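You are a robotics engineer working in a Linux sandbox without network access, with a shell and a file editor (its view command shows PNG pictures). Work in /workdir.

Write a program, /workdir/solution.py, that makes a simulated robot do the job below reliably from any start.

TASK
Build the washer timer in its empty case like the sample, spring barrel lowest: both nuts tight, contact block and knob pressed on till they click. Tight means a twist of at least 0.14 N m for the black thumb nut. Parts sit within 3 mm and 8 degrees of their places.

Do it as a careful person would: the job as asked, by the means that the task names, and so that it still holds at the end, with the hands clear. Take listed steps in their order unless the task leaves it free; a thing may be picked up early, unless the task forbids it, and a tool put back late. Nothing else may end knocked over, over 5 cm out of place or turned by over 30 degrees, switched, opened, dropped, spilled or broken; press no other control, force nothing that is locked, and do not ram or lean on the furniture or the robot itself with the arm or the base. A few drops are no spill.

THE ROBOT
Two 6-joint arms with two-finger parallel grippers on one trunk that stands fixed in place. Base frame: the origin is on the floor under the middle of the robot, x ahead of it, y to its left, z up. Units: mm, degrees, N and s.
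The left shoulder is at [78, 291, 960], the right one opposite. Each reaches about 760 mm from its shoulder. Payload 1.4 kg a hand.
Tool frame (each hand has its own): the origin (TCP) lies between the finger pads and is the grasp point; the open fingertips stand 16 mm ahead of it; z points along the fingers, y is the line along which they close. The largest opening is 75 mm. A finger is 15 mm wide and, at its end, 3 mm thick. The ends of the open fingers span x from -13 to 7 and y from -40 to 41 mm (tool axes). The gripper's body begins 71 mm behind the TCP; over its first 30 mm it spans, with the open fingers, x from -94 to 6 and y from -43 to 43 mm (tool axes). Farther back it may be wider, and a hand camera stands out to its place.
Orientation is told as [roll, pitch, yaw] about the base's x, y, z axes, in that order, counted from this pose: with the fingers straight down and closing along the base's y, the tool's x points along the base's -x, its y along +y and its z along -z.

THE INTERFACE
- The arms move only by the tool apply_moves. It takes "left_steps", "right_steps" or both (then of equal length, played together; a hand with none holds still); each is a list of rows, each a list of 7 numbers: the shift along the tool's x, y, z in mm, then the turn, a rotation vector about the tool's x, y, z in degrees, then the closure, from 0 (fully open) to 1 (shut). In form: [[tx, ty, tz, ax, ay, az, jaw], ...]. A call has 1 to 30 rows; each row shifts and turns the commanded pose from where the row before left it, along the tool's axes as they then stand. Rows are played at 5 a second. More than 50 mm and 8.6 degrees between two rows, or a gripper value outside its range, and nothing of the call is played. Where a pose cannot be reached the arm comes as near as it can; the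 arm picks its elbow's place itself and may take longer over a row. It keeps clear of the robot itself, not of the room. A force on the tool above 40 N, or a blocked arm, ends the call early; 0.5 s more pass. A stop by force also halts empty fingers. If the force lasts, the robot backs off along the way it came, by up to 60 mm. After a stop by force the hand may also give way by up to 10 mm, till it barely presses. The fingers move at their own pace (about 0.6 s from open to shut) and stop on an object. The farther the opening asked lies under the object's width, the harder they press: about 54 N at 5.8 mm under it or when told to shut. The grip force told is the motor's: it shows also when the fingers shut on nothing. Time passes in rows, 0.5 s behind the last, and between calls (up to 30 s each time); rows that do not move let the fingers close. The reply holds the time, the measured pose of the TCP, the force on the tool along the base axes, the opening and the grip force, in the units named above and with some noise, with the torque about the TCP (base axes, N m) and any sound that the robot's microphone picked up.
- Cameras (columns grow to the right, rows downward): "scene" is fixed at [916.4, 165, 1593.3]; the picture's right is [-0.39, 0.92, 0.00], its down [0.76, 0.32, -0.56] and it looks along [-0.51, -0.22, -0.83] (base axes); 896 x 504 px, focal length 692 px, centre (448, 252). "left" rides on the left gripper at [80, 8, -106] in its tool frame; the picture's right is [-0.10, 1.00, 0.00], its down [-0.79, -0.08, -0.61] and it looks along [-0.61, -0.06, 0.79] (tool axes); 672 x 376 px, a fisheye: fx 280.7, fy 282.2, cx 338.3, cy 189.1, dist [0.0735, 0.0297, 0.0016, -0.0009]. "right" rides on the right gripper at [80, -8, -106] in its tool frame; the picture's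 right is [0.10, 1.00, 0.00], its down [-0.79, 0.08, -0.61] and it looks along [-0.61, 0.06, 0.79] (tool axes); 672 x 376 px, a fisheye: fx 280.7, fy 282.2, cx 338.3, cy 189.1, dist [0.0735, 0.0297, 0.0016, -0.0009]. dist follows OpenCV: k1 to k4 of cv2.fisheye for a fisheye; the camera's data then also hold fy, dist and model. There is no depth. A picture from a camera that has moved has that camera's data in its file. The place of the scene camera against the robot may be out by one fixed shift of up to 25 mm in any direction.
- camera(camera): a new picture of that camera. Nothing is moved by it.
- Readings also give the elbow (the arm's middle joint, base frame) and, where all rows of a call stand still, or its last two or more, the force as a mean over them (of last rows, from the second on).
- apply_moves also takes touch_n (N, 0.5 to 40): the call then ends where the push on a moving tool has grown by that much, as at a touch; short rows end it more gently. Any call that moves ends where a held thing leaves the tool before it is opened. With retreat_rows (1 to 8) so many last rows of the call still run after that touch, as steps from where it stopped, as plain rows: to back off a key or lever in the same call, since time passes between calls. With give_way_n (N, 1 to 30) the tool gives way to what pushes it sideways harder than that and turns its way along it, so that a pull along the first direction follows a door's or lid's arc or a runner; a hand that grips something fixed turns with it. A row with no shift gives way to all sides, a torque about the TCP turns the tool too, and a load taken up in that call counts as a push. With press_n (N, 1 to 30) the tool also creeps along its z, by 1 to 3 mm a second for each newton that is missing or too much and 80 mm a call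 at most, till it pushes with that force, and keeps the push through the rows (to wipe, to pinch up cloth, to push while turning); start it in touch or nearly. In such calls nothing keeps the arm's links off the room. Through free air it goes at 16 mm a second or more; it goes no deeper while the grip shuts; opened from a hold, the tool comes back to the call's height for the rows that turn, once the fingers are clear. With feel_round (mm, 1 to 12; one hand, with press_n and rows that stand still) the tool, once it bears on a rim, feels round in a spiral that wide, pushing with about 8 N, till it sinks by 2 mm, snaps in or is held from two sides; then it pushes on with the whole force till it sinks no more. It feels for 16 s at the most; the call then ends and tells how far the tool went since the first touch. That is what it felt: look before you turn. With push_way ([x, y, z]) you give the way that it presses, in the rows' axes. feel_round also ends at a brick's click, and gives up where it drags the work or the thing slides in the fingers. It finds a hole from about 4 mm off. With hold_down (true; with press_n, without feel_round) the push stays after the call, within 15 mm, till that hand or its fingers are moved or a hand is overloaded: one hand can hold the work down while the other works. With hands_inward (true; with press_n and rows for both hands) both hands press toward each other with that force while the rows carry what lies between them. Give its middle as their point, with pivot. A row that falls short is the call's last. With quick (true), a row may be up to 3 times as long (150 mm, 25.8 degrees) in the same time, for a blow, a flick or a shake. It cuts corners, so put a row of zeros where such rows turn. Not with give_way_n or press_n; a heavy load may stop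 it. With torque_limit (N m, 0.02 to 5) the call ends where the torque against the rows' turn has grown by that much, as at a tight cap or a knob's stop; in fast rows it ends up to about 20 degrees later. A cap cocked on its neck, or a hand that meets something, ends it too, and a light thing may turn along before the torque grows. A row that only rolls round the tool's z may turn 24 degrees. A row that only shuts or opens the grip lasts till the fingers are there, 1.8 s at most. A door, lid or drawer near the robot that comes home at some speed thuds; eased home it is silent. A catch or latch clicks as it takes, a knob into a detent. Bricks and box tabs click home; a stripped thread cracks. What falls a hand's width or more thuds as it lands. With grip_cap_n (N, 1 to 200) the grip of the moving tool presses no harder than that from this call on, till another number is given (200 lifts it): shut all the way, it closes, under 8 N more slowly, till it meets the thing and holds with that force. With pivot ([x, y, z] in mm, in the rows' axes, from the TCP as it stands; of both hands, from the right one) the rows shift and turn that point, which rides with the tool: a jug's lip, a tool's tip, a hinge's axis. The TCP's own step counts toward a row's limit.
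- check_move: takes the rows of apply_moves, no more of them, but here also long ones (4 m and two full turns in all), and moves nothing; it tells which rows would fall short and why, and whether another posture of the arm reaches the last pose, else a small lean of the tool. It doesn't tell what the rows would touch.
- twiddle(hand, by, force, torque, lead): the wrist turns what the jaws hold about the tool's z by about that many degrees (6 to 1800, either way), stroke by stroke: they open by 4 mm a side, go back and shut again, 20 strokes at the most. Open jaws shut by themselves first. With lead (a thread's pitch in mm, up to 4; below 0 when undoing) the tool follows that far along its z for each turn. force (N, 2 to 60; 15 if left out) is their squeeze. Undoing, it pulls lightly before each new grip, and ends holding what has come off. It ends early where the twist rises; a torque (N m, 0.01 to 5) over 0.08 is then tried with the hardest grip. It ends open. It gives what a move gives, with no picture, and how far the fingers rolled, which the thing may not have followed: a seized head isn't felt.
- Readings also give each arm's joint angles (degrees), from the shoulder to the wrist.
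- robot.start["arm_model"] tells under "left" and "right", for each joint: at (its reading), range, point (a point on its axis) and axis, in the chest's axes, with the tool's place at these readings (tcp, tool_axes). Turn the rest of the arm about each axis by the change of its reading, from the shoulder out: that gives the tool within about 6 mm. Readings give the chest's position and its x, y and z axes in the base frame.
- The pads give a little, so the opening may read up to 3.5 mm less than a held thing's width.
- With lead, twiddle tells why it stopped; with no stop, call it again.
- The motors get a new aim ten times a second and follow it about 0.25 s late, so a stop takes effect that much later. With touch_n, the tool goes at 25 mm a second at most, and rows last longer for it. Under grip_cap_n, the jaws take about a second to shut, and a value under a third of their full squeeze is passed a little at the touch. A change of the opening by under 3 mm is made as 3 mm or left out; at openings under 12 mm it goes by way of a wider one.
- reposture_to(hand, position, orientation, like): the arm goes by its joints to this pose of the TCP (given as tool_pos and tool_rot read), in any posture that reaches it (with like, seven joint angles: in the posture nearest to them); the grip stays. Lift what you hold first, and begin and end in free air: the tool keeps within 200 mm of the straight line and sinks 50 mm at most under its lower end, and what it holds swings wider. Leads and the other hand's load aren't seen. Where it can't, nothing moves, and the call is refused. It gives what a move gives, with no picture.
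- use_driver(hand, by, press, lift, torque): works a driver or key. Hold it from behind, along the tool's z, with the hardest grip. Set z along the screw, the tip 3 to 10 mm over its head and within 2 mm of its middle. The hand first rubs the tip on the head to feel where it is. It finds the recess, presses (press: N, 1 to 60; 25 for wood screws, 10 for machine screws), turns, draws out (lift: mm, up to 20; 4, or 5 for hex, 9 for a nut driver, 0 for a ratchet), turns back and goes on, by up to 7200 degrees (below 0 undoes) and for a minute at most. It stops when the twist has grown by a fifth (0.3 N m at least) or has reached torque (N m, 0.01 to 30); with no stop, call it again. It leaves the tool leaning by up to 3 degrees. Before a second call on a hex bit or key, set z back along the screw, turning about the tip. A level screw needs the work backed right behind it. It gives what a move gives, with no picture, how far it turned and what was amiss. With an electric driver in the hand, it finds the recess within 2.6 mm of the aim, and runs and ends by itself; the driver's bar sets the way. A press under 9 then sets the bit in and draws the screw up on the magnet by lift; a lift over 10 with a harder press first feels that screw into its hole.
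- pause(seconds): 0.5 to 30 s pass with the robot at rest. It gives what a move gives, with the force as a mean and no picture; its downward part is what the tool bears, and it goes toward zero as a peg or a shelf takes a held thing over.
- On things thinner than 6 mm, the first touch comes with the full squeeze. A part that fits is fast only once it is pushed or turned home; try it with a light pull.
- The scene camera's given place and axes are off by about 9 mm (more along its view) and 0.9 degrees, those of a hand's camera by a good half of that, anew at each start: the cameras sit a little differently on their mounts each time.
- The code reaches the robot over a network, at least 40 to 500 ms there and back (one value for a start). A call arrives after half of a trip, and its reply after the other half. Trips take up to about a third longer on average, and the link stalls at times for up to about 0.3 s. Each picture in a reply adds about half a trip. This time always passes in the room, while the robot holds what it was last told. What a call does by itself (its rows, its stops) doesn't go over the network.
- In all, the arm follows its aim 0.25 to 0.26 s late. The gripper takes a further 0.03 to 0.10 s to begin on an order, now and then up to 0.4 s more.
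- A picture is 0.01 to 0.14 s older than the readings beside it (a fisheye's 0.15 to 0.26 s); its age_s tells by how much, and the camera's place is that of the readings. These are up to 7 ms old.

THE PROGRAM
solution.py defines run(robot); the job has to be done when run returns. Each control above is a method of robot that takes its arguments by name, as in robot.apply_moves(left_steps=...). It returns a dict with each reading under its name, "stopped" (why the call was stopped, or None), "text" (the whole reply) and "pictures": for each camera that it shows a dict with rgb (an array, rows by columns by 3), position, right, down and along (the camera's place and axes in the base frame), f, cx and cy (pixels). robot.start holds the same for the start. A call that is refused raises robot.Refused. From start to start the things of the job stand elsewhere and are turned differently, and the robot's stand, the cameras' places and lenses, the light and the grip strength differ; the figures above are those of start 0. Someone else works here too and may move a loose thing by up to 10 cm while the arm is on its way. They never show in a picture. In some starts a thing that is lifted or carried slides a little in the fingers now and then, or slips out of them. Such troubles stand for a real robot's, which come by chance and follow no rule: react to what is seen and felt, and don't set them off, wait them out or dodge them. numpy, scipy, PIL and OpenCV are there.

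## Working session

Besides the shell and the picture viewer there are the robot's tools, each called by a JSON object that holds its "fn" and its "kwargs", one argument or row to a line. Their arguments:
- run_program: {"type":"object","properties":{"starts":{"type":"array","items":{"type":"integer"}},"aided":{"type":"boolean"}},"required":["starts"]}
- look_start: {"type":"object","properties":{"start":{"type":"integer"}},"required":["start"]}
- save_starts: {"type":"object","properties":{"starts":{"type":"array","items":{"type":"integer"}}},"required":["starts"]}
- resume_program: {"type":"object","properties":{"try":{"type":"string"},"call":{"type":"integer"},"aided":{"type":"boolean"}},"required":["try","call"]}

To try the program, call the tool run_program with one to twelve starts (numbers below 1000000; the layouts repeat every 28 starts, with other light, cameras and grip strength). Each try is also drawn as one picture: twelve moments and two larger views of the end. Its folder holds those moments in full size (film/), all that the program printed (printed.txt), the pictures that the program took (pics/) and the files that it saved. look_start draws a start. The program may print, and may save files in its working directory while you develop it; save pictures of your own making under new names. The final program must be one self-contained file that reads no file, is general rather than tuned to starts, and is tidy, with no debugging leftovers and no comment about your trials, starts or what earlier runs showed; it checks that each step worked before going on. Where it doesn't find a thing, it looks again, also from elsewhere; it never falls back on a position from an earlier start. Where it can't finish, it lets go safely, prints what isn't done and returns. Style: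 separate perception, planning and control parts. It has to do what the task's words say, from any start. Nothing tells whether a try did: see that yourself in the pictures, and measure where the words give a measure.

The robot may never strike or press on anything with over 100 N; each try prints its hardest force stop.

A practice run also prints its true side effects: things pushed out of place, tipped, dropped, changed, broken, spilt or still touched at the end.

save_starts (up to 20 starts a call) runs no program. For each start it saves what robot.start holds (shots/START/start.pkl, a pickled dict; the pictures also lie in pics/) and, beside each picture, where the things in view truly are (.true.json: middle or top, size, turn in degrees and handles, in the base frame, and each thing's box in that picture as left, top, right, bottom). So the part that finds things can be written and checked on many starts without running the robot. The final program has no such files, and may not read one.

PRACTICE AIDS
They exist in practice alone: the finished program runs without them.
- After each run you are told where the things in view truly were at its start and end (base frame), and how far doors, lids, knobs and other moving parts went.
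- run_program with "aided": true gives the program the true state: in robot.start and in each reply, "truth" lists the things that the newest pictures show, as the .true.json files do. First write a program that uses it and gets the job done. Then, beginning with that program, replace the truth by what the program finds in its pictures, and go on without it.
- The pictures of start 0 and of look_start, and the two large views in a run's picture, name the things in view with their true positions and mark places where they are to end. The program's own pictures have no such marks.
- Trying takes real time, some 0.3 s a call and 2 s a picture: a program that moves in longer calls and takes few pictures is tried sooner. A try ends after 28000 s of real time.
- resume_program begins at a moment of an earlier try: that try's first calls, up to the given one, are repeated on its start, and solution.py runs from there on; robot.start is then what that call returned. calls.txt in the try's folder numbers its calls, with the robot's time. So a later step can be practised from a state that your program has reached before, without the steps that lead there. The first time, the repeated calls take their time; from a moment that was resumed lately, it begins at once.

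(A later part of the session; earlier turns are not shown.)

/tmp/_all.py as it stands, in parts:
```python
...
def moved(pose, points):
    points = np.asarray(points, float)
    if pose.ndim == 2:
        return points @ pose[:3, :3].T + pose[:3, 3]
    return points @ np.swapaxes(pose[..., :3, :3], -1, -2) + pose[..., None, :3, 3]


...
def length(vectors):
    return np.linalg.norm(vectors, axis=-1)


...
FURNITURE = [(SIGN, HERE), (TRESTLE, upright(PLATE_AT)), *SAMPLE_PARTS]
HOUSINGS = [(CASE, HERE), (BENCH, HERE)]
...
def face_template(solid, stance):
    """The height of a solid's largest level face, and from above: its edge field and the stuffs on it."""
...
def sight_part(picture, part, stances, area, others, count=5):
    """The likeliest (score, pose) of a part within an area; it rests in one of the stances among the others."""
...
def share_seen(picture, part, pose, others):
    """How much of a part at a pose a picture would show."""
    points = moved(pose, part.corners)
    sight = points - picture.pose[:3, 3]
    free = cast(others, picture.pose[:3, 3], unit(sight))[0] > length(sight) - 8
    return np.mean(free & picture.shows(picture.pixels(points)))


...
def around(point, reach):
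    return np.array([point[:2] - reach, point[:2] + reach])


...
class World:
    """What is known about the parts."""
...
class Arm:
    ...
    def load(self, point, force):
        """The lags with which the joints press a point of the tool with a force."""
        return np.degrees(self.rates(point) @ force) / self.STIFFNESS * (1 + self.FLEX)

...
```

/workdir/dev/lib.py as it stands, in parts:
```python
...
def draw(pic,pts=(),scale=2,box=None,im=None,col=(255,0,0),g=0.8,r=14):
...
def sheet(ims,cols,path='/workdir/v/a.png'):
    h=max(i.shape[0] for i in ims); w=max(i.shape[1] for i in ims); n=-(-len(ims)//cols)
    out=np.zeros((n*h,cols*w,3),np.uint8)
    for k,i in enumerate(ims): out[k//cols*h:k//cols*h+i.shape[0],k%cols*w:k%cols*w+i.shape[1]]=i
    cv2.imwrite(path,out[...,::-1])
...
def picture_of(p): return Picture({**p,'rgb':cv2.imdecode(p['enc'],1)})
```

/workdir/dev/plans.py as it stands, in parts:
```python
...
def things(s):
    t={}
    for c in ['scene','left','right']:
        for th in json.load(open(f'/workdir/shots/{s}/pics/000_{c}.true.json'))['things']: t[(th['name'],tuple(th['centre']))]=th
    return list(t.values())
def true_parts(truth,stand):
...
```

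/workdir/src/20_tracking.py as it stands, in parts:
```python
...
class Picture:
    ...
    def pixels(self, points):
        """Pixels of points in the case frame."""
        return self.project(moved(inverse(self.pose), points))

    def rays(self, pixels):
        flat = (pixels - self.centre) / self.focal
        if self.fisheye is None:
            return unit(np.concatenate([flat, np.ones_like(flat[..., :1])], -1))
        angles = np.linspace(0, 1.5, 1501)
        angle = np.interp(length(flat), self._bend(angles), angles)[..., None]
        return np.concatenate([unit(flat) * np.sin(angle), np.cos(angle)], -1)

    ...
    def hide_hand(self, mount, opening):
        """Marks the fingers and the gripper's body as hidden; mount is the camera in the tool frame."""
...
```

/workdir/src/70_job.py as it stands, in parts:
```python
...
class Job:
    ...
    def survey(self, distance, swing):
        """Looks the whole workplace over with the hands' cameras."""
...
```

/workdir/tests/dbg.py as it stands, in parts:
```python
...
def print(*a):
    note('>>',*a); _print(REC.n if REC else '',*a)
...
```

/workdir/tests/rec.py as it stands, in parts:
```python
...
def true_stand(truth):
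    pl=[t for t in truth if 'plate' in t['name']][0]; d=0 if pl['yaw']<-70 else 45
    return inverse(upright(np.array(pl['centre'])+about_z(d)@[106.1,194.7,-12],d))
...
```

```bash
cd /workdir && cat src/70_job.py; cat dev/tr.py dev/lib.py
```

```text
# ======================================================================================
# The job
# ======================================================================================

class Job:
    """Decides what is done next, and by which hand."""
    LOOKOUTS = np.array([(-60, 330, 0), (-60, 190, 0), (-90, 50, 0), (40, 0, 0), (-90, -110, 0)])

    def __init__(self, robot):
        self.robot, self.world = robot, World()
        self.hands = {side: Hand(robot, side, self.world) for side in ("left", "right")}

    # -- the hands

    def models(self):
        return {side: hand.arm.model for side, hand in self.hands.items()}

    def park(self, but=None):
        for hand in self.hands.values():
            if hand is not but:
                hand.park()

    def ready(self, side):
        """The hand of that side, calibrated, with the other one out of its way."""
        hand = self.hands[side]
        self.park(but=hand)
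        if not hand.calibrated:
            hand.calibrate()
        return hand

    def nearest_side(self, point):
        return min(self.hands, key=lambda side: length(self.models()[side].shoulder_at - point))

    def persist(self, attempts, step, *arguments):
        """Repeats a step until it tells that it is through."""
        for _ in range(attempts):
            try:
                for hand in self.hands.values():
                    if hand.part is not None:
                        hand.release()
                if step(*arguments):
                    return True
            except Trouble as trouble:
                print(trouble)
        return False

    def wind_up(self):
        """Leaves the hands empty and clear of the work."""
        for hand in self.hands.values():
            for step in [hand.release, hand.set_down_here] * (hand.part is not None) + [hand.park] * 2:
                try:
                    step()
                except Trouble as trouble:
                    print(trouble)

    # -- finding things

    def overviews(self):
        """Pictures of the whole table: the scene camera's, then those of the hands."""
        self.park()
        yield Picture(self.robot.camera(camera="scene")["pictures"]["scene"])
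        for hand in self.hands.values():
            self.park(but=hand)
            yield hand.overview()

    def find_case(self):
        """Finds the case and tells the arms where they stand."""
        for picture in self.overviews():
            base = find_case(picture)
            picture.pose = base @ picture.told
            to_camera = adjoint(inverse(picture.pose))
            fit = search_camera(picture, to_camera @ spread((4, 4, 20), (1, 1, 1.5)) @ to_camera.T, FURNITURE)
            if fit.support > 0.45:
                self.world.base = base
                for hand in self.hands.values():
                    hand.arm.model = ArmModel(hand.arm.chain, base)
                return True
        return False

    def survey(self, distance, swing):
        """Looks the whole workplace over with the hands' cameras."""
        pictures = []
        for target in sorted(self.LOOKOUTS, key=self.nearest_side):
            hand = self.ready(self.nearest_side(target))
            hand.arm.choose_opening(FULL_OPENING)
            hand.go_to_view(target, distance, 65, swing)
            pictures.append(hand.look())
        self.world.survey(pictures)
        note("survey", *(f"{p.name[:5]}" + ("?" if p.pose is None else f"{p.pose[:3, 3].round()}{p.score:.2f}") for p in self.world.parts if not p.mounted))  #DBG

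    def search(self, part):
        """Looks for a part, from other places if need be."""
        for distance, swing in ((230, 0), (200, 35), (280, -35)):
            self.survey(distance, swing)
            if part.pose is not None:
                return
        self.world.false_leads.clear()
        raise Lost(f"the {part.name} is nowhere to be seen")

    def check_seat(self, hand, part):
        """Looks if a part sits where it belongs; one that does not gets the pose in which it is seen."""
        most = 7 if part.fastening == "thread" else 2.2
        height = hand.height_of(part)
        if height is None or height > most:
            hand.go_to_view(part.seat[:3, 3], 160, 45)
            height = hand.height_of(part)
        part.pose = None if height is None else raised(part.seat, max(height, 0))
        part.mounted = height is not None and height < most and (part.fastening != "click" or hand.arm.clicked)

    # -- moving the parts

    def plan(self, part, failed, later=None):
        """The next move for a part, planned for calibrated arms."""
        if part.pose is None:
            self.search(part)
        while True:
            move = plan_move(part, self.models(), Relief(self.world.bodies(part), part), failed, later)
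            fresh = [side for side in ([move.side] if move else self.hands) if not self.hands[side].calibrated]
            if fresh:
                self.ready(fresh[0])
            elif move:
                return move
            else:
                self.ready(self.nearest_side(part.pose[:3, 3])).inspect(part)
                raise Trouble(f"no hand can take the {part.name}")

    def make_move(self, part, move, failed):
        """Carries out a pull or a transfer; one that goes wrong is added to the failed ones."""
        hand, at_seat = self.ready(move.side), False
        if isinstance(move, Pull): note(f"== {part.name} PULL {move.side} {move.cost:.0f}", part.pose[:3, 3], desc(move.hook), move.way)  #DBG
        else: note(f"== {part.name} {move.side} {move.cost:.0f}", move.start[:3, 3], desc(move.start @ move.grip), move.end[:3, 3], desc(move.end @ move.grip), move.room)  #DBG
        try:
            if isinstance(move, Pull):
                failed.append(move)
                hand.pull(part, move)
            elif move.final:
                hand.take(part, move)
                hand.bring_over(move.end)
                at_seat = True
                hand.build_in(move.end)
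            else:
                hand.take(part, move)
                hand.put_down(move.end)
        except Trouble as trouble:
            print(trouble)
            at_seat &= isinstance(trouble, Lost) or hand.part is None
            if isinstance(trouble, Lost):
                part.pose = None
            elif not isinstance(trouble, Moved) and isinstance(move, Transfer):
                failed.append(move)
            hand.release()
        if at_seat:
            self.check_seat(hand, part)

    def move_clear(self, part, failed):
        """Moves a loose part that the parts before it would hem in; tells whether it is clear."""
        later = Relief(self.world.bodies_before(part), part)
        if part.pose is not None and not is_hemmed_in(part, self.models(), later):
            return True
        self.make_move(part, self.plan(part, failed, later), failed)
        return False

    def tighten(self, nut):
        strokes = plan_strokes(nut, self.models(), Relief(self.world.bodies(nut), nut))
        if strokes is None:
            raise Trouble("no hand can turn the thumb nut")
        hand = self.ready(strokes.side)
        note("strokes", strokes.side, desc(strokes.grip), strokes.first, strokes.last)  #DBG
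        try:
            hand.screw_down(nut, strokes)
        except Trouble:
            hand.release()
            self.check_seat(hand, nut)
            raise
        nut.pose = nut.seat

    def advance(self, part, failed):
        """Takes a part one move further; tells whether it is built in for good."""
        if not part.mounted:
            self.make_move(part, self.plan(part, failed), failed)
        if part.mounted and part.fastening == "thread":
            self.tighten(part)
        return part.mounted

    def build(self):
        if self.world.base is None and not self.persist(2, self.find_case):
            return
        for number, part in enumerate(self.world.parts):
            if ONLY == ['survey']: return self.survey(230, 0)  #DBG
            if part.done or ONLY and not any(name in part.name for name in ONLY): continue  #DBG
            checkpoint(self, part.name)  #DBG
            if part.kind == "plate":
                for waiting in self.world.parts[number + 1:]:
                    self.persist(7, self.move_clear, waiting, [])
            part.done = self.persist(14, self.advance, part, [])
            if not part.done:
                return


def run(robot):
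    job = Job(robot)
    job.build()
    job.wind_up()
    undone = [part.name for part in job.world.parts if not part.done]
    print("not done: " + ", ".join(undone) if undone else "the timer is built")
"""python3 tr.py run name n0 n1: truth of a part in the case frame at the picture calls"""
exec(open('/workdir/dev/lib.py').read()); exec(open('/workdir/tests/rec.py').read())
def case_truth(L,s):
    t={}
    for c in ['scene','left','right']:
        for th in json.load(open(f'/workdir/shots/{s%28}/pics/000_{c}.true.json'))['things']: t[(th['name'],tuple(th['centre']))]=th
    return true_stand(list(t.values()))
if __name__=='__main__':
    run=glob.glob(f'/workdir/runs/{sys.argv[1]}*')[0].split('/')[-1]; L=load(run); S=case_truth(L,int(run.split('start')[1]))
    for n,s in L['shots'].items():
        if int(sys.argv[3])<=n<=int(sys.argv[4]):
            r=L['log'][s['at']][2]; tool=s['pose']@inverse(s['mount']); o=''
            if s['index'] is not None: q=tool@s['held']; o=f"believed {moved(q,timer_parts()[s['index']].solid.middle).round(1)} lean {lean_of(q):.0f}"
            print(n,[(moved(S,t['centre']).round(1).tolist(),t.get('tilt'),t['yaw']) for t in r.get('truth',[]) if sys.argv[2] in t['name']],o)
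"""dev: load the source parts as one namespace"""
import glob,sys,pickle,json,os,time
_src=''.join(open(f).read() for f in sorted(glob.glob('/workdir/src/[0-9]*.py')))+'\ndef note(*a): print(*a)\n'
open('/tmp/_all.py','w').write(_src)
exec(compile(_src,'/tmp/_all.py','exec'))
np.set_printoptions(suppress=True,precision=2,linewidth=200)
def start_of(s): return pickle.load(open(f'/workdir/shots/{s}/start.pkl','rb'))
def rpy2R(r): return Rotation.from_euler('xyz',r,degrees=True).as_matrix()@FINGERS_DOWN
def read_pose(r,h): return frame(rpy2R(r[h+'_tool_rot']),r[h+'_tool_pos'])
def draw(pic,pts=(),scale=2,box=None,im=None,col=(255,0,0),g=0.8,r=14):
    H,W=pic.image.shape[:2]; box=np.array(box if box is not None else (0,0,W,H)).astype(int)
    if im is None:
        M=np.array([[scale,0,(0.5-box[0])*scale-.5],[0,scale,(0.5-box[1])*scale-.5]],float)
        im=cv2.warpAffine((255*pic.image**g).astype(np.uint8),M,(int((box[2]-box[0])*scale),int((box[3]-box[1])*scale)),flags=cv2.INTER_CUBIC)
    for u in pts:
        q=(u-box[:2]+.5)*scale-.5
        if np.abs(q).max()<5000: cv2.circle(im,(int(round(q[0]*16)),int(round(q[1]*16))),r,col,-1,cv2.LINE_AA,4)
    return im
def sheet(ims,cols,path='/workdir/v/a.png'):
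    h=max(i.shape[0] for i in ims); w=max(i.shape[1] for i in ims); n=-(-len(ims)//cols)
    out=np.zeros((n*h,cols*w,3),np.uint8)
    for k,i in enumerate(ims): out[k//cols*h:k//cols*h+i.shape[0],k%cols*w:k%cols*w+i.shape[1]]=i
    cv2.imwrite(path,out[...,::-1])
def label(im,t): cv2.putText(im,str(t),(3,13),cv2.FONT_HERSHEY_SIMPLEX,.45,(255,0,255),1,cv2.LINE_AA); return im
def load(run):
    L=pickle.load(open(f'/workdir/runs/{run}/log.pkl','rb'))
    for n,kw,r,ps in L['log']:
        for p in ps.values(): p['enc']=p['rgb']
    return L
def picture_of(p): return Picture({**p,'rgb':cv2.imdecode(p['enc'],1)})
```

```bash
cd /workdir && for s in $(seq 28 39); do echo "--- $s"; grep -E "survey|mount|rejected|surprised|>>" runs/024_start$s/notes.txt | cut -c1-420; done; cat tests/rec.py | head -60; cat dev/plans.py
```

```text
--- 28
11|32 mount [-0.9 11.1 7.2 0.0 -0.0 0.0] 0.8778022243608488
13|38      cam rejected 0.00/0 s0 [0.0 0.0 0.0]
22|64 mount [-4.5 3.1 5.0 0.0 -0.0 0.1] 0.921124732599835
28|75 survey sprin[-33.0 359.0 -3.0]0.61 white[-125.0 348.0 -3.0]0.34 yello[28.0 339.0 -3.0]0.32 blue [-75.0 235.0 0.0]0.77 brass[-78.0 86.0 0.0]0.83 switc[-122.0 176.0 0.0]0.59 conta[66.0 243.0 6.0]0.42 top p[-106.0 -193.0 10.0]0.27 thumb[-134.0 -94.0 0.0]0.67 thumb[-56.0 -102.0 0.0]0.53 knob[-14.0 169.0 0.0]0.54
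29|107 >> not done: spring barrel, white gear, yellow gear, blue gear, brass gear, switch cam, contact block, top plate, thumb nut, thumb nut, knob
--- 29
11|29 mount [3.8 1.4 -8.8 0.0 -0.1 -0.3] 0.8448151909759345
13|34      cam rejected 0.00/0 s0 [0.0 0.0 0.0]
24|65 mount [1.8 3.7 -0.4 0.2 0.1 0.2] 0.869364315820041
28|73 survey sprin[18.0 164.0 0.0]0.52 white[-44.0 176.0 0.0]0.57 yello[-85.0 70.0 0.0]0.78 blue [-53.0 299.0 -3.0]0.73 brass[-9.0 364.0 -3.0]0.44 switc[-126.0 186.0 0.0]0.62 conta[-77.0 -4.0 6.0]0.46 top p[-107.0 -194.0 10.0]0.28 thumb[-134.0 270.0 0.0]0.58 thumb[-61.0 -91.0 0.0]0.54 knob[11.0 231.0 0.0]0.73
29|106 >> not done: spring barrel, white gear, yellow gear, blue gear, brass gear, switch cam, contact block, top plate, thumb nut, thumb nut, knob
--- 30
11|27 mount [-1.5 1.4 3.6 -0.1 0.1 0.4] 0.8412458010295522
21|44 survey sprin[-2.0 129.0 0.0]0.80 white[-15.0 312.0 -3.0]0.72 yello[-142.0 279.0 0.0]0.80 blue [-64.0 120.0 0.0]0.59 brass[-82.0 211.0 0.0]0.84 switc[-82.0 -78.0 0.0]0.64 conta[-76.0 -38.0 6.0]0.43 top p? thumb[-139.0 -37.0 0.0]0.67 thumb[-112.0 36.0 0.0]0.65 knob[-69.0 299.0 -3.0]0.66
22|80 >> not done: spring barrel, white gear, yellow gear, blue gear, brass gear, switch cam, contact block, top plate, thumb nut, thumb nut, knob
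--- 31
11|30 mount [-2.8 2.2 3.0 0.1 -0.1 -0.1] 0.9138743307046893
21|50 survey sprin[48.0 101.0 0.0]0.78 white[-7.0 258.0 0.0]0.38 yello[-56.0 354.0 -3.0]0.80 blue [1.0 176.0 0.0]0.72 brass[-85.0 233.0 0.0]0.85 switc[-116.0 69.0 0.0]0.69 conta[37.0 361.0 3.0]0.47 top p? thumb[54.0 200.0 0.0]0.58 thumb[-72.0 -45.0 0.0]0.52 knob[-68.0 147.0 0.0]0.61
22|86 >> not done: spring barrel, white gear, yellow gear, blue gear, brass gear, switch cam, contact block, top plate, thumb nut, thumb nut, knob
--- 32
11|30 mount [0.4 1.1 -1.6 0.1 0.1 0.5] 0.9318181818181818
26|70 mount [0.3 -0.6 2.1 0.1 -0.1 -0.5] 0.8390056373402294
28|75 survey sprin[-49.0 235.0 0.0]0.74 white[-14.0 293.0 -3.0]0.70 yello[-117.0 -26.0 0.0]0.61 blue [39.0 342.0 -3.0]0.77 brass[19.0 143.0 0.0]0.88 switc[-79.0 333.0 -3.0]0.62 conta[-82.0 172.0 6.0]0.53 top p? thumb[-141.0 106.0 0.0]0.66 thumb[-14.0 -98.0 0.0]0.53 knob[-82.0 69.0 0.0]0.81
29|111 >> not done: spring barrel, white gear, yellow gear, blue gear, brass gear, switch cam, contact block, top plate, thumb nut, thumb nut, knob
--- 33
11|32 mount [-5.6 -1.2 -11.6 0.0 -0.1 -0.2] 0.8925223091167835
13|38      cam rejected 0.79/29 s1 [0.0 0.0 0.0]
26|73 mount [-5.8 3.2 0.3 -0.1 0.0 -0.1] 0.8902027770507704
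28|77 survey sprin[-73.0 388.0 -3.0]0.77 white[16.0 344.0 -3.0]0.59 yello[-88.0 114.0 0.0]0.80 blue [-127.0 -67.0 0.0]0.69 brass[-4.0 190.0 0.0]0.67 switc[-41.0 -97.0 0.0]0.56 conta[-139.0 174.0 6.0]0.46 top p? thumb[-68.0 207.0 0.0]0.64 thumb[-119.0 246.0 0.0]0.61 knob[-71.0 336.0 -3.0]0.63
29|113 >> not done: spring barrel, white gear, yellow gear, blue gear, brass gear, switch cam, contact block, top plate, thumb nut, thumb nut, knob
--- 34
11|28 mount [-4.2 3.2 3.6 0.3 0.0 0.1] 0.8679414844162093
13|34      cam rejected 0.83/23 s1 [0.0 0.0 0.0]
24|64 mount [-4.4 4.3 8.2 0.2 0.1 0.0] 0.9090909090909091
28|71 survey sprin[38.0 122.0 0.0]0.77 white[9.0 337.0 -3.0]0.59 yello[-63.0 145.0 0.0]0.48 blue [-131.0 202.0 0.0]0.60 brass[44.0 203.0 0.0]0.49 switc[-67.0 91.0 0.0]0.66 conta[-95.0 4.0 6.0]0.32 top p[-107.0 -194.0 10.0]0.27 thumb[-128.0 46.0 0.0]0.66 thumb[68.0 26.0 0.0]0.40 knob[-59.0 286.0 0.0]0.69
29|104 >> not done: spring barrel, white gear, yellow gear, blue gear, brass gear, switch cam, contact block, top plate, thumb nut, thumb nut, knob
--- 35
11|30 mount [2.8 -3.6 -2.3 -0.1 -0.2 -0.4] 0.8307679242657668
13|35      cam rejected 0.92/13 s0 [0.0 0.0 0.0]
26|68 mount [2.0 -2.2 -2.4 0.1 0.1 0.1] 0.855968784279522
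28|72 survey sprin[29.0 146.0 0.0]0.74 white[-96.0 301.0 -3.0]0.67 yello[-57.0 188.0 0.0]0.63 blue [-49.0 399.0 -3.0]0.70 brass[23.0 215.0 0.0]0.40 switc[40.0 332.0 -3.0]0.61 conta[-79.0 45.0 6.0]0.47 top p? thumb[-88.0 -92.0 0.0]0.62 thumb[-129.0 170.0 0.0]0.59 knob[-90.0 117.0 0.0]0.72
29|108 >> not done: spring barrel, white gear, yellow gear, blue gear, brass gear, switch cam, contact block, top plate, thumb nut, thumb nut, knob
--- 36
12|37 mount [-0.8 -4.8 -3.8 -0.1 -0.2 -0.4] 0.9019906792841003
21|67 mount [7.3 1.4 10.5 -0.1 -0.2 -0.4] 0.881917105319777
29|87 survey sprin[-108.0 344.0 -3.0]0.68 white[-92.0 107.0 0.0]0.82 yello[73.0 -29.0 0.0]0.44 blue [-38.0 248.0 0.0]0.58 brass[-6.0 120.0 0.0]0.82 switc[-18.0 342.0 -3.0]0.63 conta[-130.0 -88.0 6.0]0.51 top p[-105.0 -194.0 10.0]0.37 thumb[-154.0 -164.0 0.0]0.54 thumb[6.0 -97.0 0.0]0.32 knob[-74.0 -16.0 0.0]0.72
30|117 >> not done: spring barrel, white gear, yellow gear, blue gear, brass gear, switch cam, contact block, top plate, thumb nut, thumb nut, knob
--- 37
11|31 mount [-1.2 1.3 -0.9 -0.1 -0.0 -0.1] 0.9242424242424242
13|36      cam rejected 0.00/0 s0 [0.0 0.0 0.0]
26|68 mount [-2.6 -4.4 -5.6 -0.2 0.0 0.1] 0.8221799776426736
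28|72 survey sprin[-58.0 347.0 -3.0]0.64 white[44.0 354.0 -3.0]0.65 yello[73.0 -39.0 0.0]0.26 blue [-117.0 90.0 0.0]0.69 brass[4.0 117.0 0.0]0.86 switc[5.0 284.0 0.0]0.68 conta[-137.0 216.0 6.0]0.55 top p? thumb[31.0 177.0 0.0]0.60 thumb[-20.0 237.0 0.0]0.35 knob[-84.0 179.0 0.0]0.42
29|108 >> not done: spring barrel, white gear, yellow gear, blue gear, brass gear, switch cam, contact block, top plate, thumb nut, thumb nut, knob
--- 38
12|34 mount [1.8 0.9 -7.3 -0.0 0.1 0.2] 0.8766626017565902
14|39      cam rejected 0.00/0 s0 [0.0 0.0 0.0]
23|66 mount [2.9 -2.6 -2.5 0.2 0.1 0.2] 0.8952210237288313
29|77 survey sprin[-89.0 -70.0 0.0]0.61 white[-64.0 339.0 -3.0]0.88 yello[44.0 247.0 0.0]0.71 blue [-38.0 258.0 0.0]0.76 brass[-48.0 168.0 0.0]0.85 switc[-129.0 106.0 0.0]0.67 conta[87.0 130.0 6.0]0.35 top p[-106.0 -193.0 10.0]0.35 thumb[-113.0 241.0 0.0]0.65 thumb[-108.0 173.0 0.0]0.59 knob[71.0 32.0 0.0]0.37
30|110 >> not done: spring barrel, white gear, yellow gear, blue gear, brass gear, switch cam, contact block, top plate, thumb nut, thumb nut, knob
--- 39
11|32 mount [-4.4 -1.0 1.5 0.1 -0.1 0.0] 0.8333333333333334
13|38      cam rejected 0.00/0 s0 [0.0 0.0 0.0]
24|68 mount [-3.6 -0.4 -11.6 -0.2 0.1 0.1] 0.8618276983225752
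28|76 survey sprin[-139.0 230.0 0.0]0.75 white[3.0 124.0 0.0]0.84 yello[-68.0 117.0 0.0]0.80 blue [-66.0 200.0 0.0]0.63 brass[31.0 224.0 0.0]0.40 switc[-28.0 380.0 -3.0]0.56 conta[-31.0 304.0 3.0]0.49 top p[-106.0 -194.0 10.0]0.32 thumb[-123.0 55.0 0.0]0.66 thumb[-68.0 254.0 0.0]0.63 knob[91.0 457.0 -3.0]0.28
29|108 >> not done: spring barrel, white gear, yellow gear, blue gear, brass gear, switch cam, contact block, top plate, thumb nut, thumb nut, knob
import pickle, time
np.set_printoptions(suppress=True,precision=2,linewidth=200)
class Rec:
    def __init__(s,robot,start=None):
        s.robot=robot; s.start=start or robot.start; s.Refused=robot.Refused; s.log=[]; s.truth=robot.start.get('truth'); s.t=0
    def __getattr__(s,name):
        f=getattr(s.robot,name)
        def call(**kw):
            r=f(**kw); s.log.append((name,kw,{k:v for k,v in r.items() if k!='pictures'},{c:{k:(v if k!='rgb' else cv2.imencode('.png',v)[1]) for k,v in p.items()} for c,p in (r.get('pictures') or {}).items()}))
            s.truth=r.get('truth') or s.truth; s.t=r.get('time_s',s.t)
            return r
        return call
    def save(s): pickle.dump(dict(start=s.start,log=s.log),open('log.pkl','wb'))
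def extra(r):
    return [l for l in r['text'].split('\n') if l and not l.startswith(('left_','right_','time','chest','right joints','left joints','truth','stops so far'))]
def true_stand(truth):
    pl=[t for t in truth if 'plate' in t['name']][0]; d=0 if pl['yaw']<-70 else 45
    return inverse(upright(np.array(pl['centre'])+about_z(d)@[106.1,194.7,-12],d))
def true_pose(truth,name,stand,k=0):
    t=[t for t in truth if name in t['name']][k]
    return stand@upright([*t['centre'][:2],t['foot_top_z'][0]],t['yaw'])
def dump_state(obj,path,robot):
    class P(pickle.Pickler):
        def persistent_id(s,o):
            if o is robot: return ('robot',)
            if isinstance(o,type) and globals().get(o.__name__) is o: return ('cls',o.__name__)
    with open(path,'wb') as f: P(f).dump(obj)
def load_state(path,robot):
    class U(pickle.Unpickler):
        def persistent_load(s,k): return robot if k[0]=='robot' else globals()[k[1]]
    return U(open(path,'rb')).load()
from lib import *
exec(open('/workdir/tests/rec.py').read()); np.set_printoptions(precision=2)
def things(s):
    t={}
    for c in ['scene','left','right']:
        for th in json.load(open(f'/workdir/shots/{s}/pics/000_{c}.true.json'))['things']: t[(th['name'],tuple(th['centre']))]=th
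    return list(t.values())
def true_parts(truth,stand):
    parts=timer_parts(); nuts=0
    for p in parts:
        ts=[t for t in truth if p.name in t['name']]; k=0
        if p.name=='thumb nut': k=nuts; nuts+=1
        if k>=len(ts): continue
        t=ts[k]; c=np.array(t['centre']); p.tilt=t.get('tilt',0)
        if p.name=='contact block': p.pose=stand@upright([*c[:2],c[2]-6],t['yaw']-90)@LYING
        elif p.name=='top plate': p.pose=stand@upright([*c[:2],t['foot_top_z'][0]],t['yaw']+90)
        else: p.pose=stand@upright([*c[:2],t['foot_top_z'][0]],t['yaw'])
    return parts
def desc(T): return f'{np.degrees(np.arcsin(-T[2,0])):.0f}/{wrapped(np.degrees(np.arctan2(T[1,1],T[0,1]))-90):.0f}'
def setup(s):
    S=start_of(s); truth=things(s); stand=true_stand(truth); W=World(); W.base=stand; W.parts=true_parts(truth,stand)
    return W,{h:ArmModel(Chain(S['arm_model'][h],np.array([0,0,960.])),stand) for h in ('left','right')},stand
if __name__=='__main__':
  for s in map(int,sys.argv[2:]):
    W,models,stand=setup(s); out=[]; t0=time.time()
    for i,p in enumerate(W.parts):
        o=p.name[:5]+f'({p.pose[0,3]:.0f},{p.pose[1,3]:.0f})'
        if str(i) in sys.argv[1].split(','):
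          for n in range(5):
            rel=Relief(W.bodies(p),p); tr=plan_transfer(p,models,rel)
            if tr is None: o+=' NONE'; break
            o+=f' {tr.side[0].upper()}{tr.cost:.0f}[{desc(tr.start@tr.grip)}>{desc(tr.end@tr.grip)}]'+(f'y{tr.grip[1,3]:.0f}' if 'plate' in p.name else 'e' if tr.width==30.3 else '')
            p.pose=tr.end if abs(lean_of(tr.end)-12)>1 else upright(tr.end[:3,3]*(1,1,0),yaw_of(tr.end))
            if tr.final: break
          if p.fastening=='thread': st=plan_strokes(p,models,Relief(W.bodies(p),p)); o+=f' ~{st.side[0]}{desc(st.grip)[:-2]}:{st.first-st.last:.0f}'
          out.append(o)
        p.pose=p.seat
    print(s,f'{time.time()-t0:.0f}s',' | '.join(out),flush=True)
```

```bash
cd /workdir/dev && cat > sv.py <<'EOF'
"""python3 sv.py run...: redo the survey offline and compare with the truth"""
exec(open('/workdir/dev/plans.py').read().split("if __name__")[0])
def survey_of(run):
    L=load(run); s=int(run.split('start')[1]); S=true_stand(things(s%28))
    shots=list(L['shots'].items()); pics=[]; truth={}
    # the survey's pictures: all but the three calibration pictures of each hand
    count={}
    for n,sh in shots:
        name,kw,r,ps=L['log'][sh['at']]; c=kw['camera']; count[c]=count.get(c,0)+1
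        if count[c]<=3: continue
        p=picture_of(ps[c]); p.pose=sh['pose']; p.hide_hand(sh['mount'],sh['opening']); pics.append(p)
    last=[]
    for name,kw,r,ps in L['log']:
        for t in r.get('truth') or []:
            if 'nut' in t['name']: last=[u for u in last if not (u['name']==t['name'] and length(np.subtract(u['centre'],t['centre']))<3)]+[t]
            else: last=[u for u in last if u['name']!=t['name']]+[t]
    return L,S,pics,last,shots[-1][1]['base']
if __name__=='__main__':
  for a in sys.argv[1:]:
    run=[g.split('/')[-1] for g in glob.glob(f'/workdir/runs/{a}')][0]
    L,S,pics,truth,base=survey_of(run)
    W=World(); W.base=base; t0=time.time(); W.survey(pics); out=[]
    for p in W.parts:
        ts=[moved(S,t['centre']) for t in truth if p.name in t['name'] and 'sample' not in t['name']]
        if p.pose is None: out.append(f'{p.name[:5]} MISSING'); continue
        m=moved(p.pose,p.solid.middle); e=min([length((t-m)[:2]) for t in ts] or [999])
        out.append(f'{p.name[:5]} {e:.0f}/{p.score:.2f}'+(f' WRONG{m.round()}{[t.round() for t in ts]}' if e>8 else ''))
    print(run,len(pics),f'{time.time()-t0:.0f}s',' | '.join(out),flush=True)
EOF
python3 sv.py $(for s in $(seq 28 39); do echo 024_start$s; done)
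```

```text
024_start28 5 27s sprin 5/0.61 | white 5/0.34 | yello 8/0.32 | blue  1/0.77 | brass 1/0.83 | switc 1/0.59 | conta 1/0.42 | top p 2/0.27 | thumb 2/0.67 | thumb 2/0.53 | knob 2/0.54
024_start29 5 25s sprin 1/0.52 | white 1/0.57 | yello 1/0.78 | blue  1/0.73 | brass 5/0.44 | switc 1/0.62 | conta 0/0.46 | top p 1/0.28 | thumb 1/0.58 | thumb 0/0.54 | knob 0/0.73
024_start30 5 115s sprin 1/0.80 | white 0/0.72 | yello 1/0.80 | blue  0/0.59 | brass 0/0.84 | switc 1/0.64 | conta 0/0.43 | top p MISSING | thumb 0/0.67 | thumb 1/0.65 | knob 1/0.66
024_start31 5 119s sprin 3/0.78 | white 2/0.38 | yello 3/0.80 | blue  2/0.72 | brass 2/0.85 | switc 3/0.69 | conta 4/0.47 | top p MISSING | thumb 3/0.58 | thumb 3/0.52 | knob 3/0.61
024_start32 5 114s sprin 1/0.74 | white 1/0.70 | yello 1/0.61 | blue  2/0.77 | brass 0/0.88 | switc 2/0.62 | conta 1/0.53 | top p MISSING | thumb 0/0.66 | thumb 1/0.53 | knob 2/0.81
024_start33 5 116s sprin 3/0.77 | white 2/0.59 | yello 0/0.80 | blue  1/0.69 | brass 1/0.67 | switc 0/0.56 | conta 3/0.46 | top p MISSING | thumb 2/0.64 | thumb 3/0.61 | knob 3/0.63
024_start34 5 26s sprin 1/0.77 | white 2/0.59 | yello 1/0.48 | blue  1/0.60 | brass 2/0.49 | switc 1/0.66 | conta 1/0.32 | top p 1/0.27 | thumb 1/0.66 | thumb 1/0.40 | knob 1/0.69
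Still running in the background as job /tmp/bash_jobs.1000/25843603a866 (pid 6737).
```

```bash
sleep 200; cat /tmp/bash_jobs.1000/25843603a866/stdout | tail -5; cat /workdir/dev/show.py
```

```text
024_start32 5 114s sprin 1/0.74 | white 1/0.70 | yello 1/0.61 | blue  2/0.77 | brass 0/0.88 | switc 2/0.62 | conta 1/0.53 | top p MISSING | thumb 0/0.66 | thumb 1/0.53 | knob 2/0.81
024_start33 5 116s sprin 3/0.77 | white 2/0.59 | yello 0/0.80 | blue  1/0.69 | brass 1/0.67 | switc 0/0.56 | conta 3/0.46 | top p MISSING | thumb 2/0.64 | thumb 3/0.61 | knob 3/0.63
024_start34 5 26s sprin 1/0.77 | white 2/0.59 | yello 1/0.48 | blue  1/0.60 | brass 2/0.49 | switc 1/0.66 | conta 1/0.32 | top p 1/0.27 | thumb 1/0.66 | thumb 1/0.40 | knob 1/0.69
024_start35 5 117s sprin 1/0.74 | white 2/0.67 | yello 1/0.63 | blue  3/0.70 | brass 2/0.40 | switc 1/0.61 | conta 1/0.47 | top p MISSING | thumb 1/0.62 | thumb 1/0.59 | knob 1/0.72
024_start36 5 25s sprin 1/0.68 | white 0/0.82 | yello 0/0.44 | blue  1/0.58 | brass 0/0.82 | switc 1/0.63 | conta 1/0.51 | top p 1/0.37 | thumb 1/0.54 | thumb 1/0.32 | knob 1/0.72
"""python3 show.py run n1 n2 ... [--part k] [--half 70] [--scale 4]: overlay of the models on the logged pictures"""
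exec(open('/workdir/dev/lib.py').read())
import argparse
ap=argparse.ArgumentParser(); ap.add_argument('run'); ap.add_argument('n',type=int,nargs='+'); ap.add_argument('--part',type=int,default=None)
ap.add_argument('--half',type=int,default=70); ap.add_argument('--scale',type=float,default=3); ap.add_argument('--cols',type=int,default=3); ap.add_argument('--full',action='store_true'); ap.add_argument('--plain',action='store_true')
a=ap.parse_args()
run=glob.glob(f'/workdir/runs/{a.run}*')[0].split('/')[-1]
L=load(run); P=timer_parts(); ims=[]
for n in a.n:
    s=L['shots'][n]; name,kw,r,ps=L['log'][s['at']]
    pic=picture_of(list(ps.values())[0]); pic.pose=s['pose']
    tool=pic.pose@inverse(s['mount'])
    poses=list(s['parts'])
    if s['index'] is not None: poses[s['index']]=tool@s['held']
    k=a.part if a.part is not None else s['index']
    bodies=FURNITURE+[(p.solid,q) for p,q in zip(P,poses) if q is not None]
    c=pic.pixels(moved(poses[k],P[k].solid.middle)) if k is not None else pic.pixels(moved(tool,FINGERTIP))
    box=None if a.full else (c[0]-a.half,c[1]-a.half,c[0]+a.half,c[1]+a.half)
    pic.hide_hand(s['mount'],s['opening'])
    im=draw(pic,[],a.scale,box)
    if not a.plain:
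        o=outline_of(pic,(CASE,BENCH),HERE,bodies); im=draw(pic,pic.pixels(o.points),a.scale,box,im,(0,255,255))
        for p,q in zip(P,poses):
            if q is not None:
                o=outline_of(pic,[p.solid],q,HOUSINGS+bodies,tops_only=True)
                if len(o.points): im=draw(pic,pic.pixels(moved(q,o.points)),a.scale,box,im,(255,0,0))
    ims.append(label(im,n))
sheet(ims,a.cols)
```

```bash
cd /workdir/dev; sleep 100; cat /tmp/bash_jobs.1000/25843603a866/stdout | tail -3; cat > v2.py <<'EOF'
exec(open('/workdir/dev/sv.py').read().split("if __name__")[0])
ims=[]
for run in sys.argv[1:]:
    L,S,pics,truth,base=survey_of(run)
    for p in pics: ims.append(draw(p,[],0.75))
sheet(ims,3)
EOF
python3 v2.py 024_start39 024_start28
```

```text
024_start37 5 113s sprin 6/0.64 | white 3/0.65 | yello 2/0.26 | blue  3/0.69 | brass 3/0.86 | switc 2/0.68 | conta 3/0.55 | top p MISSING | thumb 3/0.60 | thumb 5/0.35 | knob 4/0.42
024_start38 5 24s sprin 1/0.61 | white 3/0.88 | yello 1/0.71 | blue  1/0.76 | brass 1/0.85 | switc 1/0.67 | conta 1/0.35 | top p 2/0.35 | thumb 0/0.65 | thumb 0/0.59 | knob 2/0.37
024_start39 5 23s sprin 3/0.75 | white 1/0.84 | yello 1/0.80 | blue  7/0.63 | brass 11/0.40 WRONG[ 31. 224.   5.][array([ 41., 220.,   5.])] | switc 9/0.56 WRONG[-28. 380.   1.][array([-19., 377.,   1.])] | conta 6/0.49 | top p 1/0.32 | thumb 1/0.66 | thumb 5/0.63 | knob 135/0.28 WRONG[ 91. 457.   6.][array([ 31., 336.,   6.])]Traceback (most recent call last):
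  File "/workdir/dev/v2.py", line 1, in <module>
    exec(open('/workdir/dev/sv.py').read().split("if __name__")[0])
    ~~~~^^^^^^^^^^^^^^^^^^^^^^^^^^^^^^^^^^^^^^^^^^^^^^^^^^^^^^^^^^^
  File "<string>", line 2
    exec(open('/workdir/dev/plans.py').read().split("
                                                    ^
SyntaxError: unterminated string literal (detected at line 2)
```

View /workdir/v/a.png

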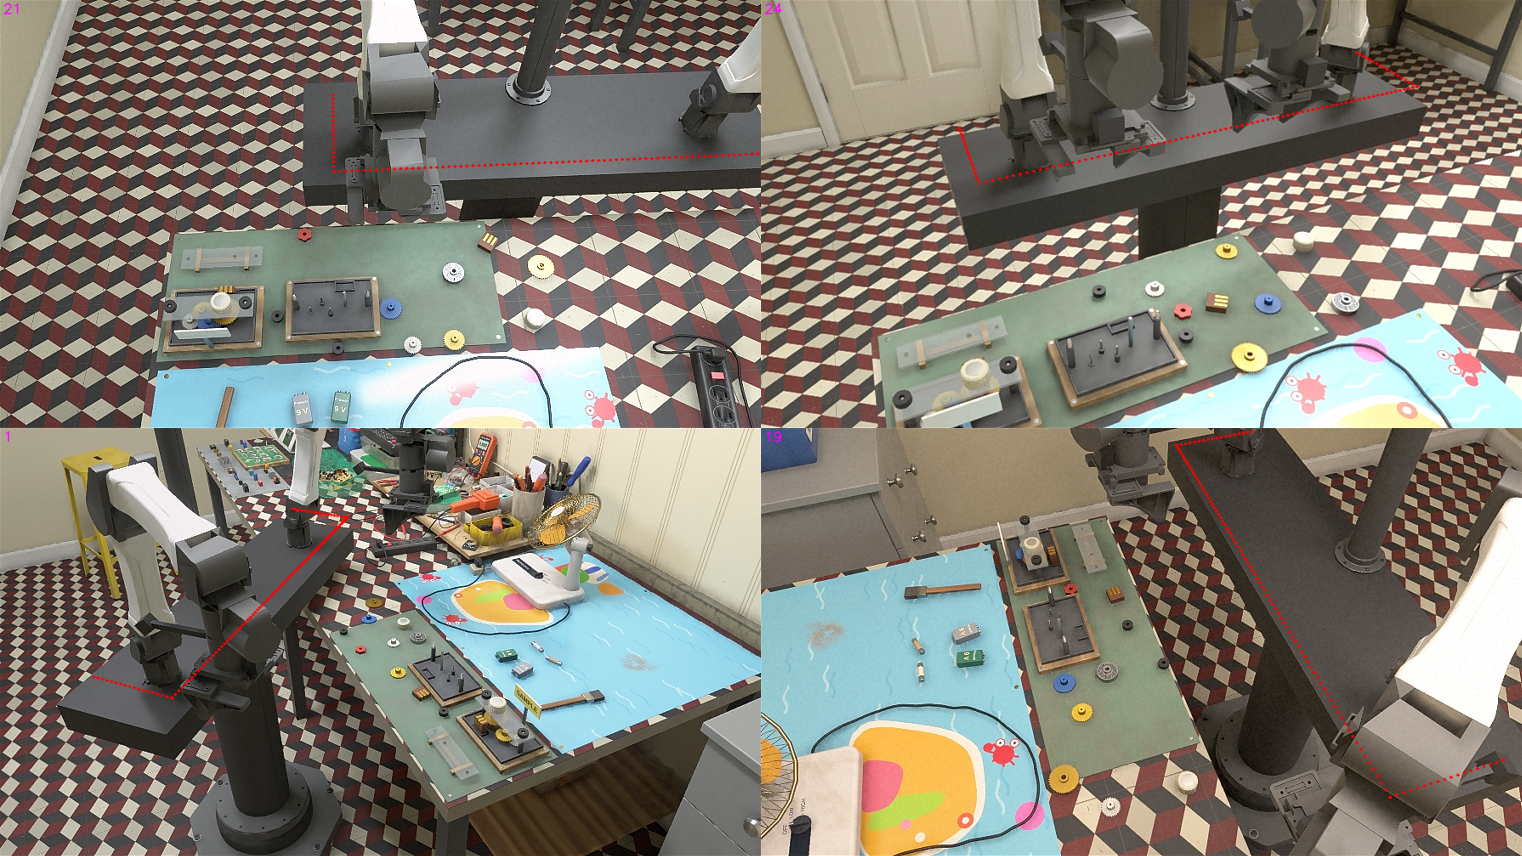

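```bash
cd /workdir/dev; cat > v2.py <<'EOF'
from sv import *
ims=[]
for run in sys.argv[1:]:
    L,S,pics,truth,base=survey_of(run)
    for p in pics: ims.append(draw(p,[],0.75))
sheet(ims,3)
EOF
python3 v2.py 024_start39 024_start28; cat ../runs/024_start39/notes.txt | cut -c1-150
```

```text
7|21      cam 0.72/886 s1 [-4.0 4.1 -2.9]
9|26      cam 0.66/881 s2 [-1.7 -0.6 0.5]
11|32      cam 0.65/866 s2 [-0.4 -2.2 -0.2]
11|32 mount [-4.4 -1.0 1.5 0.1 -0.1 0.0] 0.8333333333333334
13|38      cam rejected 0.00/0 s0 [0.0 0.0 0.0]
15|41      cam 0.83/53 s13 [0.1 -2.1 -10.1]
17|45      cam 0.77/727 s4 [0.9 -1.2 -2.1]
20|57      cam 0.84/968 s1 [-10.8 8.4 7.2]
22|62      cam 0.70/722 s4 [-2.0 2.4 -1.0]
24|68      cam 0.77/1023 s15 [-0.9 -8.4 -0.2]
24|68 mount [-3.6 -0.4 -11.6 -0.2 0.1 0.1] 0.8618276983225752
26|73      cam 0.83/561 s5 [3.8 0.3 -1.1]
28|76      cam 0.80/540 s1 [-1.3 -0.2 -0.5]
28|76 survey sprin[-139.0 230.0 0.0]0.75 white[3.0 124.0 0.0]0.84 yello[-68.0 117.0 0.0]0.80 blue [-66.0 200.0 0.0]0.63 brass[31.0 224.0 0.0]0.40 swit
29|108 >> not done: spring barrel, white gear, yellow gear, blue gear, brass gear, switch cam, contact block, top plate, thumb nut, thumb nut, knob
29|108 END pics 12
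```

View /workdir/v/a.png

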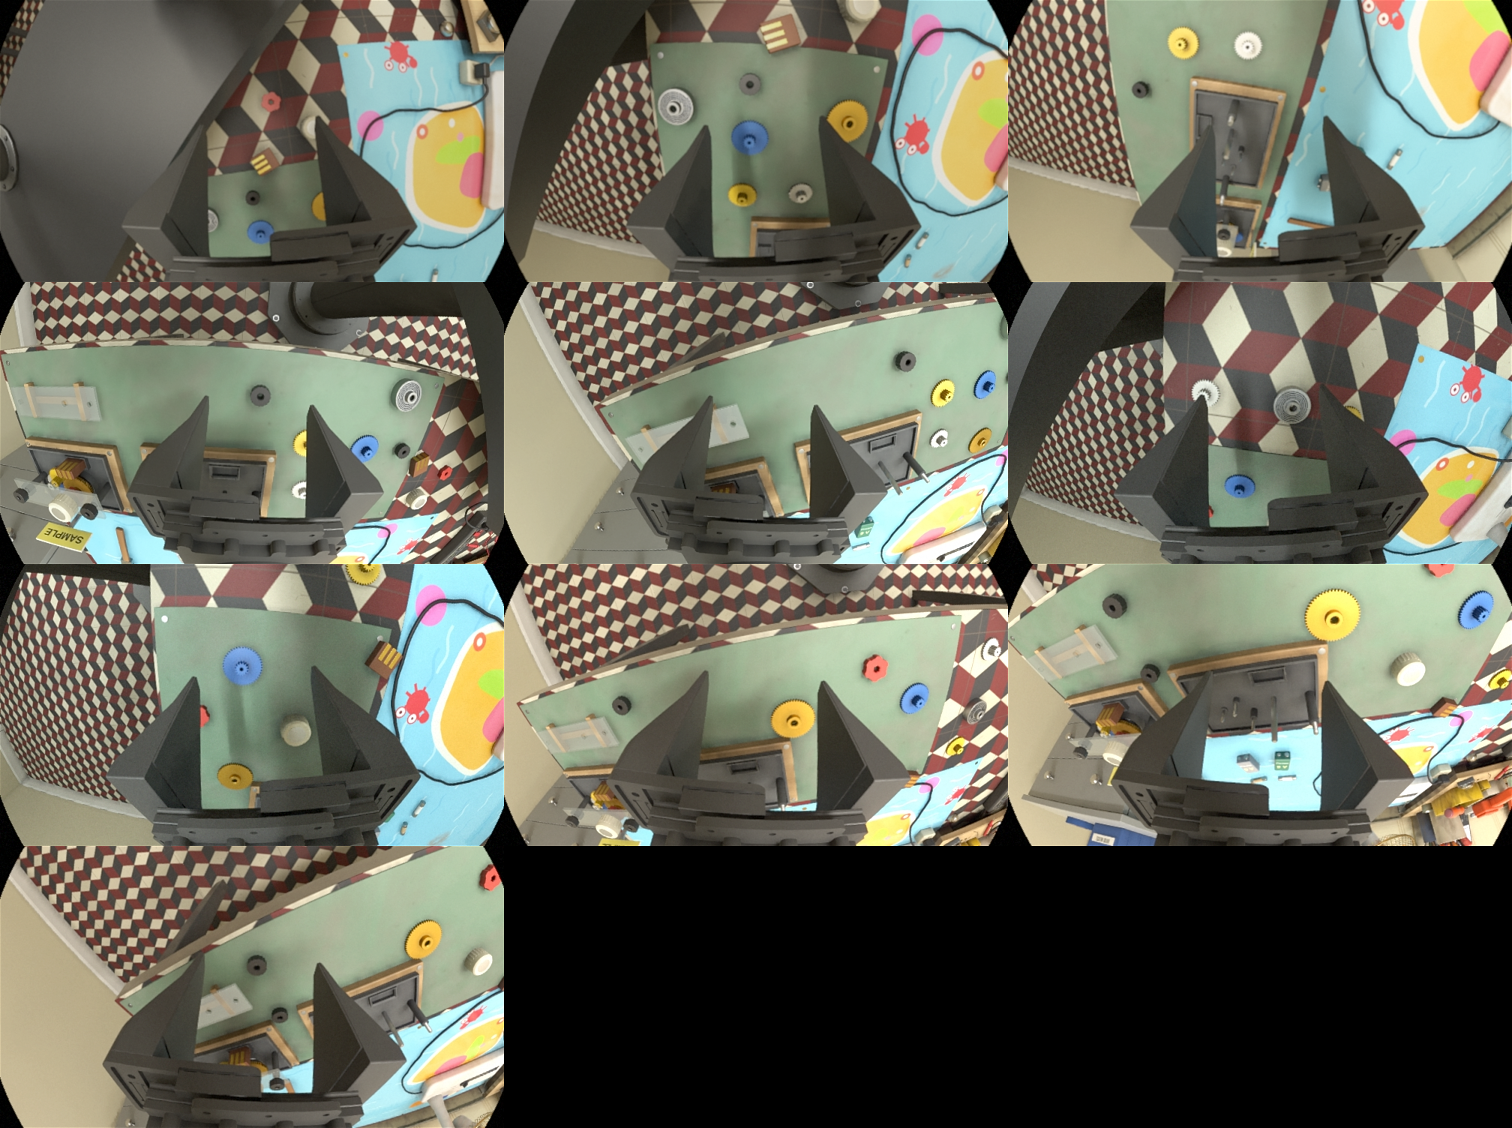

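```bash
cd /workdir/dev; cat > v3.py <<'EOF'
"""camera pose error of logged pictures, from the true part poses"""
from sv import *
def true_camera(p,parts,others):
    # fit the camera to the true parts + case
    guess=p.pose; sols=[(q.solid,q.pose) for q in parts if q.pose is not None and q.round]
    U,X=[],[]
    for q in parts:
        if q.pose is None or not q.round: continue
        if share_seen(p,q,q.pose,others)<0.8: continue
        sc,pose=sight_part(p,q,[q.pose],around(q.pose[:3,3],20),others)[0]
        if sc<0.4: continue
        h=face_template(q.solid,q.pose)[0]
        U.append(p.pixels(np.array([*pose[:2,3],h]))); X.append([*q.pose[:2,3],h])
    return np.array(U),np.array(X)
for run in sys.argv[1:]:
    L,S,pics,truth,base=survey_of(run); parts=true_parts(truth,S)
    for i,p in enumerate(pics):
        U,X=true_camera(p,parts,HOUSINGS+FURNITURE)
        if not len(U): continue
        r=p.rays(U)@p.pose[:3,:3].T; e=p.pose[:3,3]; hit=e+r*((X[:,2]-e[2])/r[:,2])[:,None]
        print(run,i,e.round(),*[f'{x[:2].round()}:{d[:2].round()}' for x,d in zip(X,hit-X)])
EOF
python3 v3.py 024_start39 024_start28 024_start37 024_start31 2>&1 | sed 's/\. /,/g; s/\.\]/]/g; s/  */ /g'
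```

```text
024_start39 0 [-41,353,288] [-19,377]:[-9, 3]
024_start39 1 [-59,284,198] [-139, 227]:[0,4] [-62,194]:[-4, 5] [ 41,220]:[-10, 4] [-64,252]:[-4, 2]
024_start39 2 [ 12,163,238] [ 3,123]:[ 1,-0] [-69,116]:[-0, 1] [-122, 55]:[0,1]
024_start39 3 [-184, 38, 208] [-139, 227]:[ 0,-0] [-62,194]:[-1, 0] [-19,377]:[-0, 1] [-122, 55]:[0,0] [-64,252]:[-1,-0] [ 31,336]:[-1,-2]
024_start39 4 [-203, -82, 198] [ 3,123]:[-0,-0] [-69,116]:[-0, 1] [-62,194]:[0,0] [ 41,220]:[-0,-0] [-122, 55]:[-1, 0]
024_start28 0 [-70,427,206] [-33,354]:[-0, 4]
024_start28 1 [-62,288,207] [-74,235]:[0,0]
024_start28 2 [-205, 69, 191] [-33,354]:[1,1] [-122, 352]:[-1,-0] [ 33,345]:[-2,-2] [-74,235]:[-1, 0] [-77, 86]:[-1,-1] [-121, 177]:[-1,-0] [-132, -94]:[-2, 0]
024_start28 3 [-163, 45, 169] [ 33,345]:[-1,-2] [-74,235]:[-1, 0] [-77, 86]:[-1,-0] [-132, -94]:[-1, 1] [-13,170]:[-1,-1]
024_start28 4 [-237, -41, 187] [-77, 86]:[-1,-0] [-121, 177]:[-1,-2] [-132, -94]:[-1,-1] [-13,170]:[-1,-1]
024_start37 0 [-78,400,197] [-54,343]:[-4, 3]
024_start37 1 [-80,282,205] [ 47,353]:[-1, 1] [ 6,283]:[-1, 1]
024_start37 2 [-100, 164, 200] [-115, 88]:[-3, 2] [ 6,116]:[-3, 2] [ 33,175]:[-2, 2]
024_start37 3 [-37,153,207] [-115, 88]:[-2, 1] [ 6,116]:[-3, 2]
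024_start37 4 [-257, -64, 204] [-115, 88]:[-3, 1] [ 6,116]:[-4, 1] [ 6,283]:[-2, 2] [-16,235]:[-4, 1] [ 33,175]:[-3, 1] [-81,177]:[-4, 0]
024_start31 0 [-102, 372, 226] [-54,356]:[-1,-3] [-114, 70]:[-1,-4]
024_start31 1 [-103, 276, 207] [ -5,259]:[-2,-0] [ 3,177]:[-3,-0] [-83,234]:[-2,-1]
024_start31 2 [-112, 145, 209] [ 50,103]:[-2,-2] [ 3,177]:[-2,-2] [-114, 70]:[-2,-1] [ 56,202]:[-2,-2] [-65,148]:[-3,-1]
024_start31 3 [-35,155,207] [ 50,103]:[-2,-2] [-114, 70]:[-1,-1] [-69,-45]:[-2, 0]
024_start31 4 [-129, 75, 190] [-69,-45]:[-2,-1]
```

```bash
cd /workdir/dev; python3 show.py 024_start39 15 --full --scale 2.2 --cols 1
```

```text
(no output)
```

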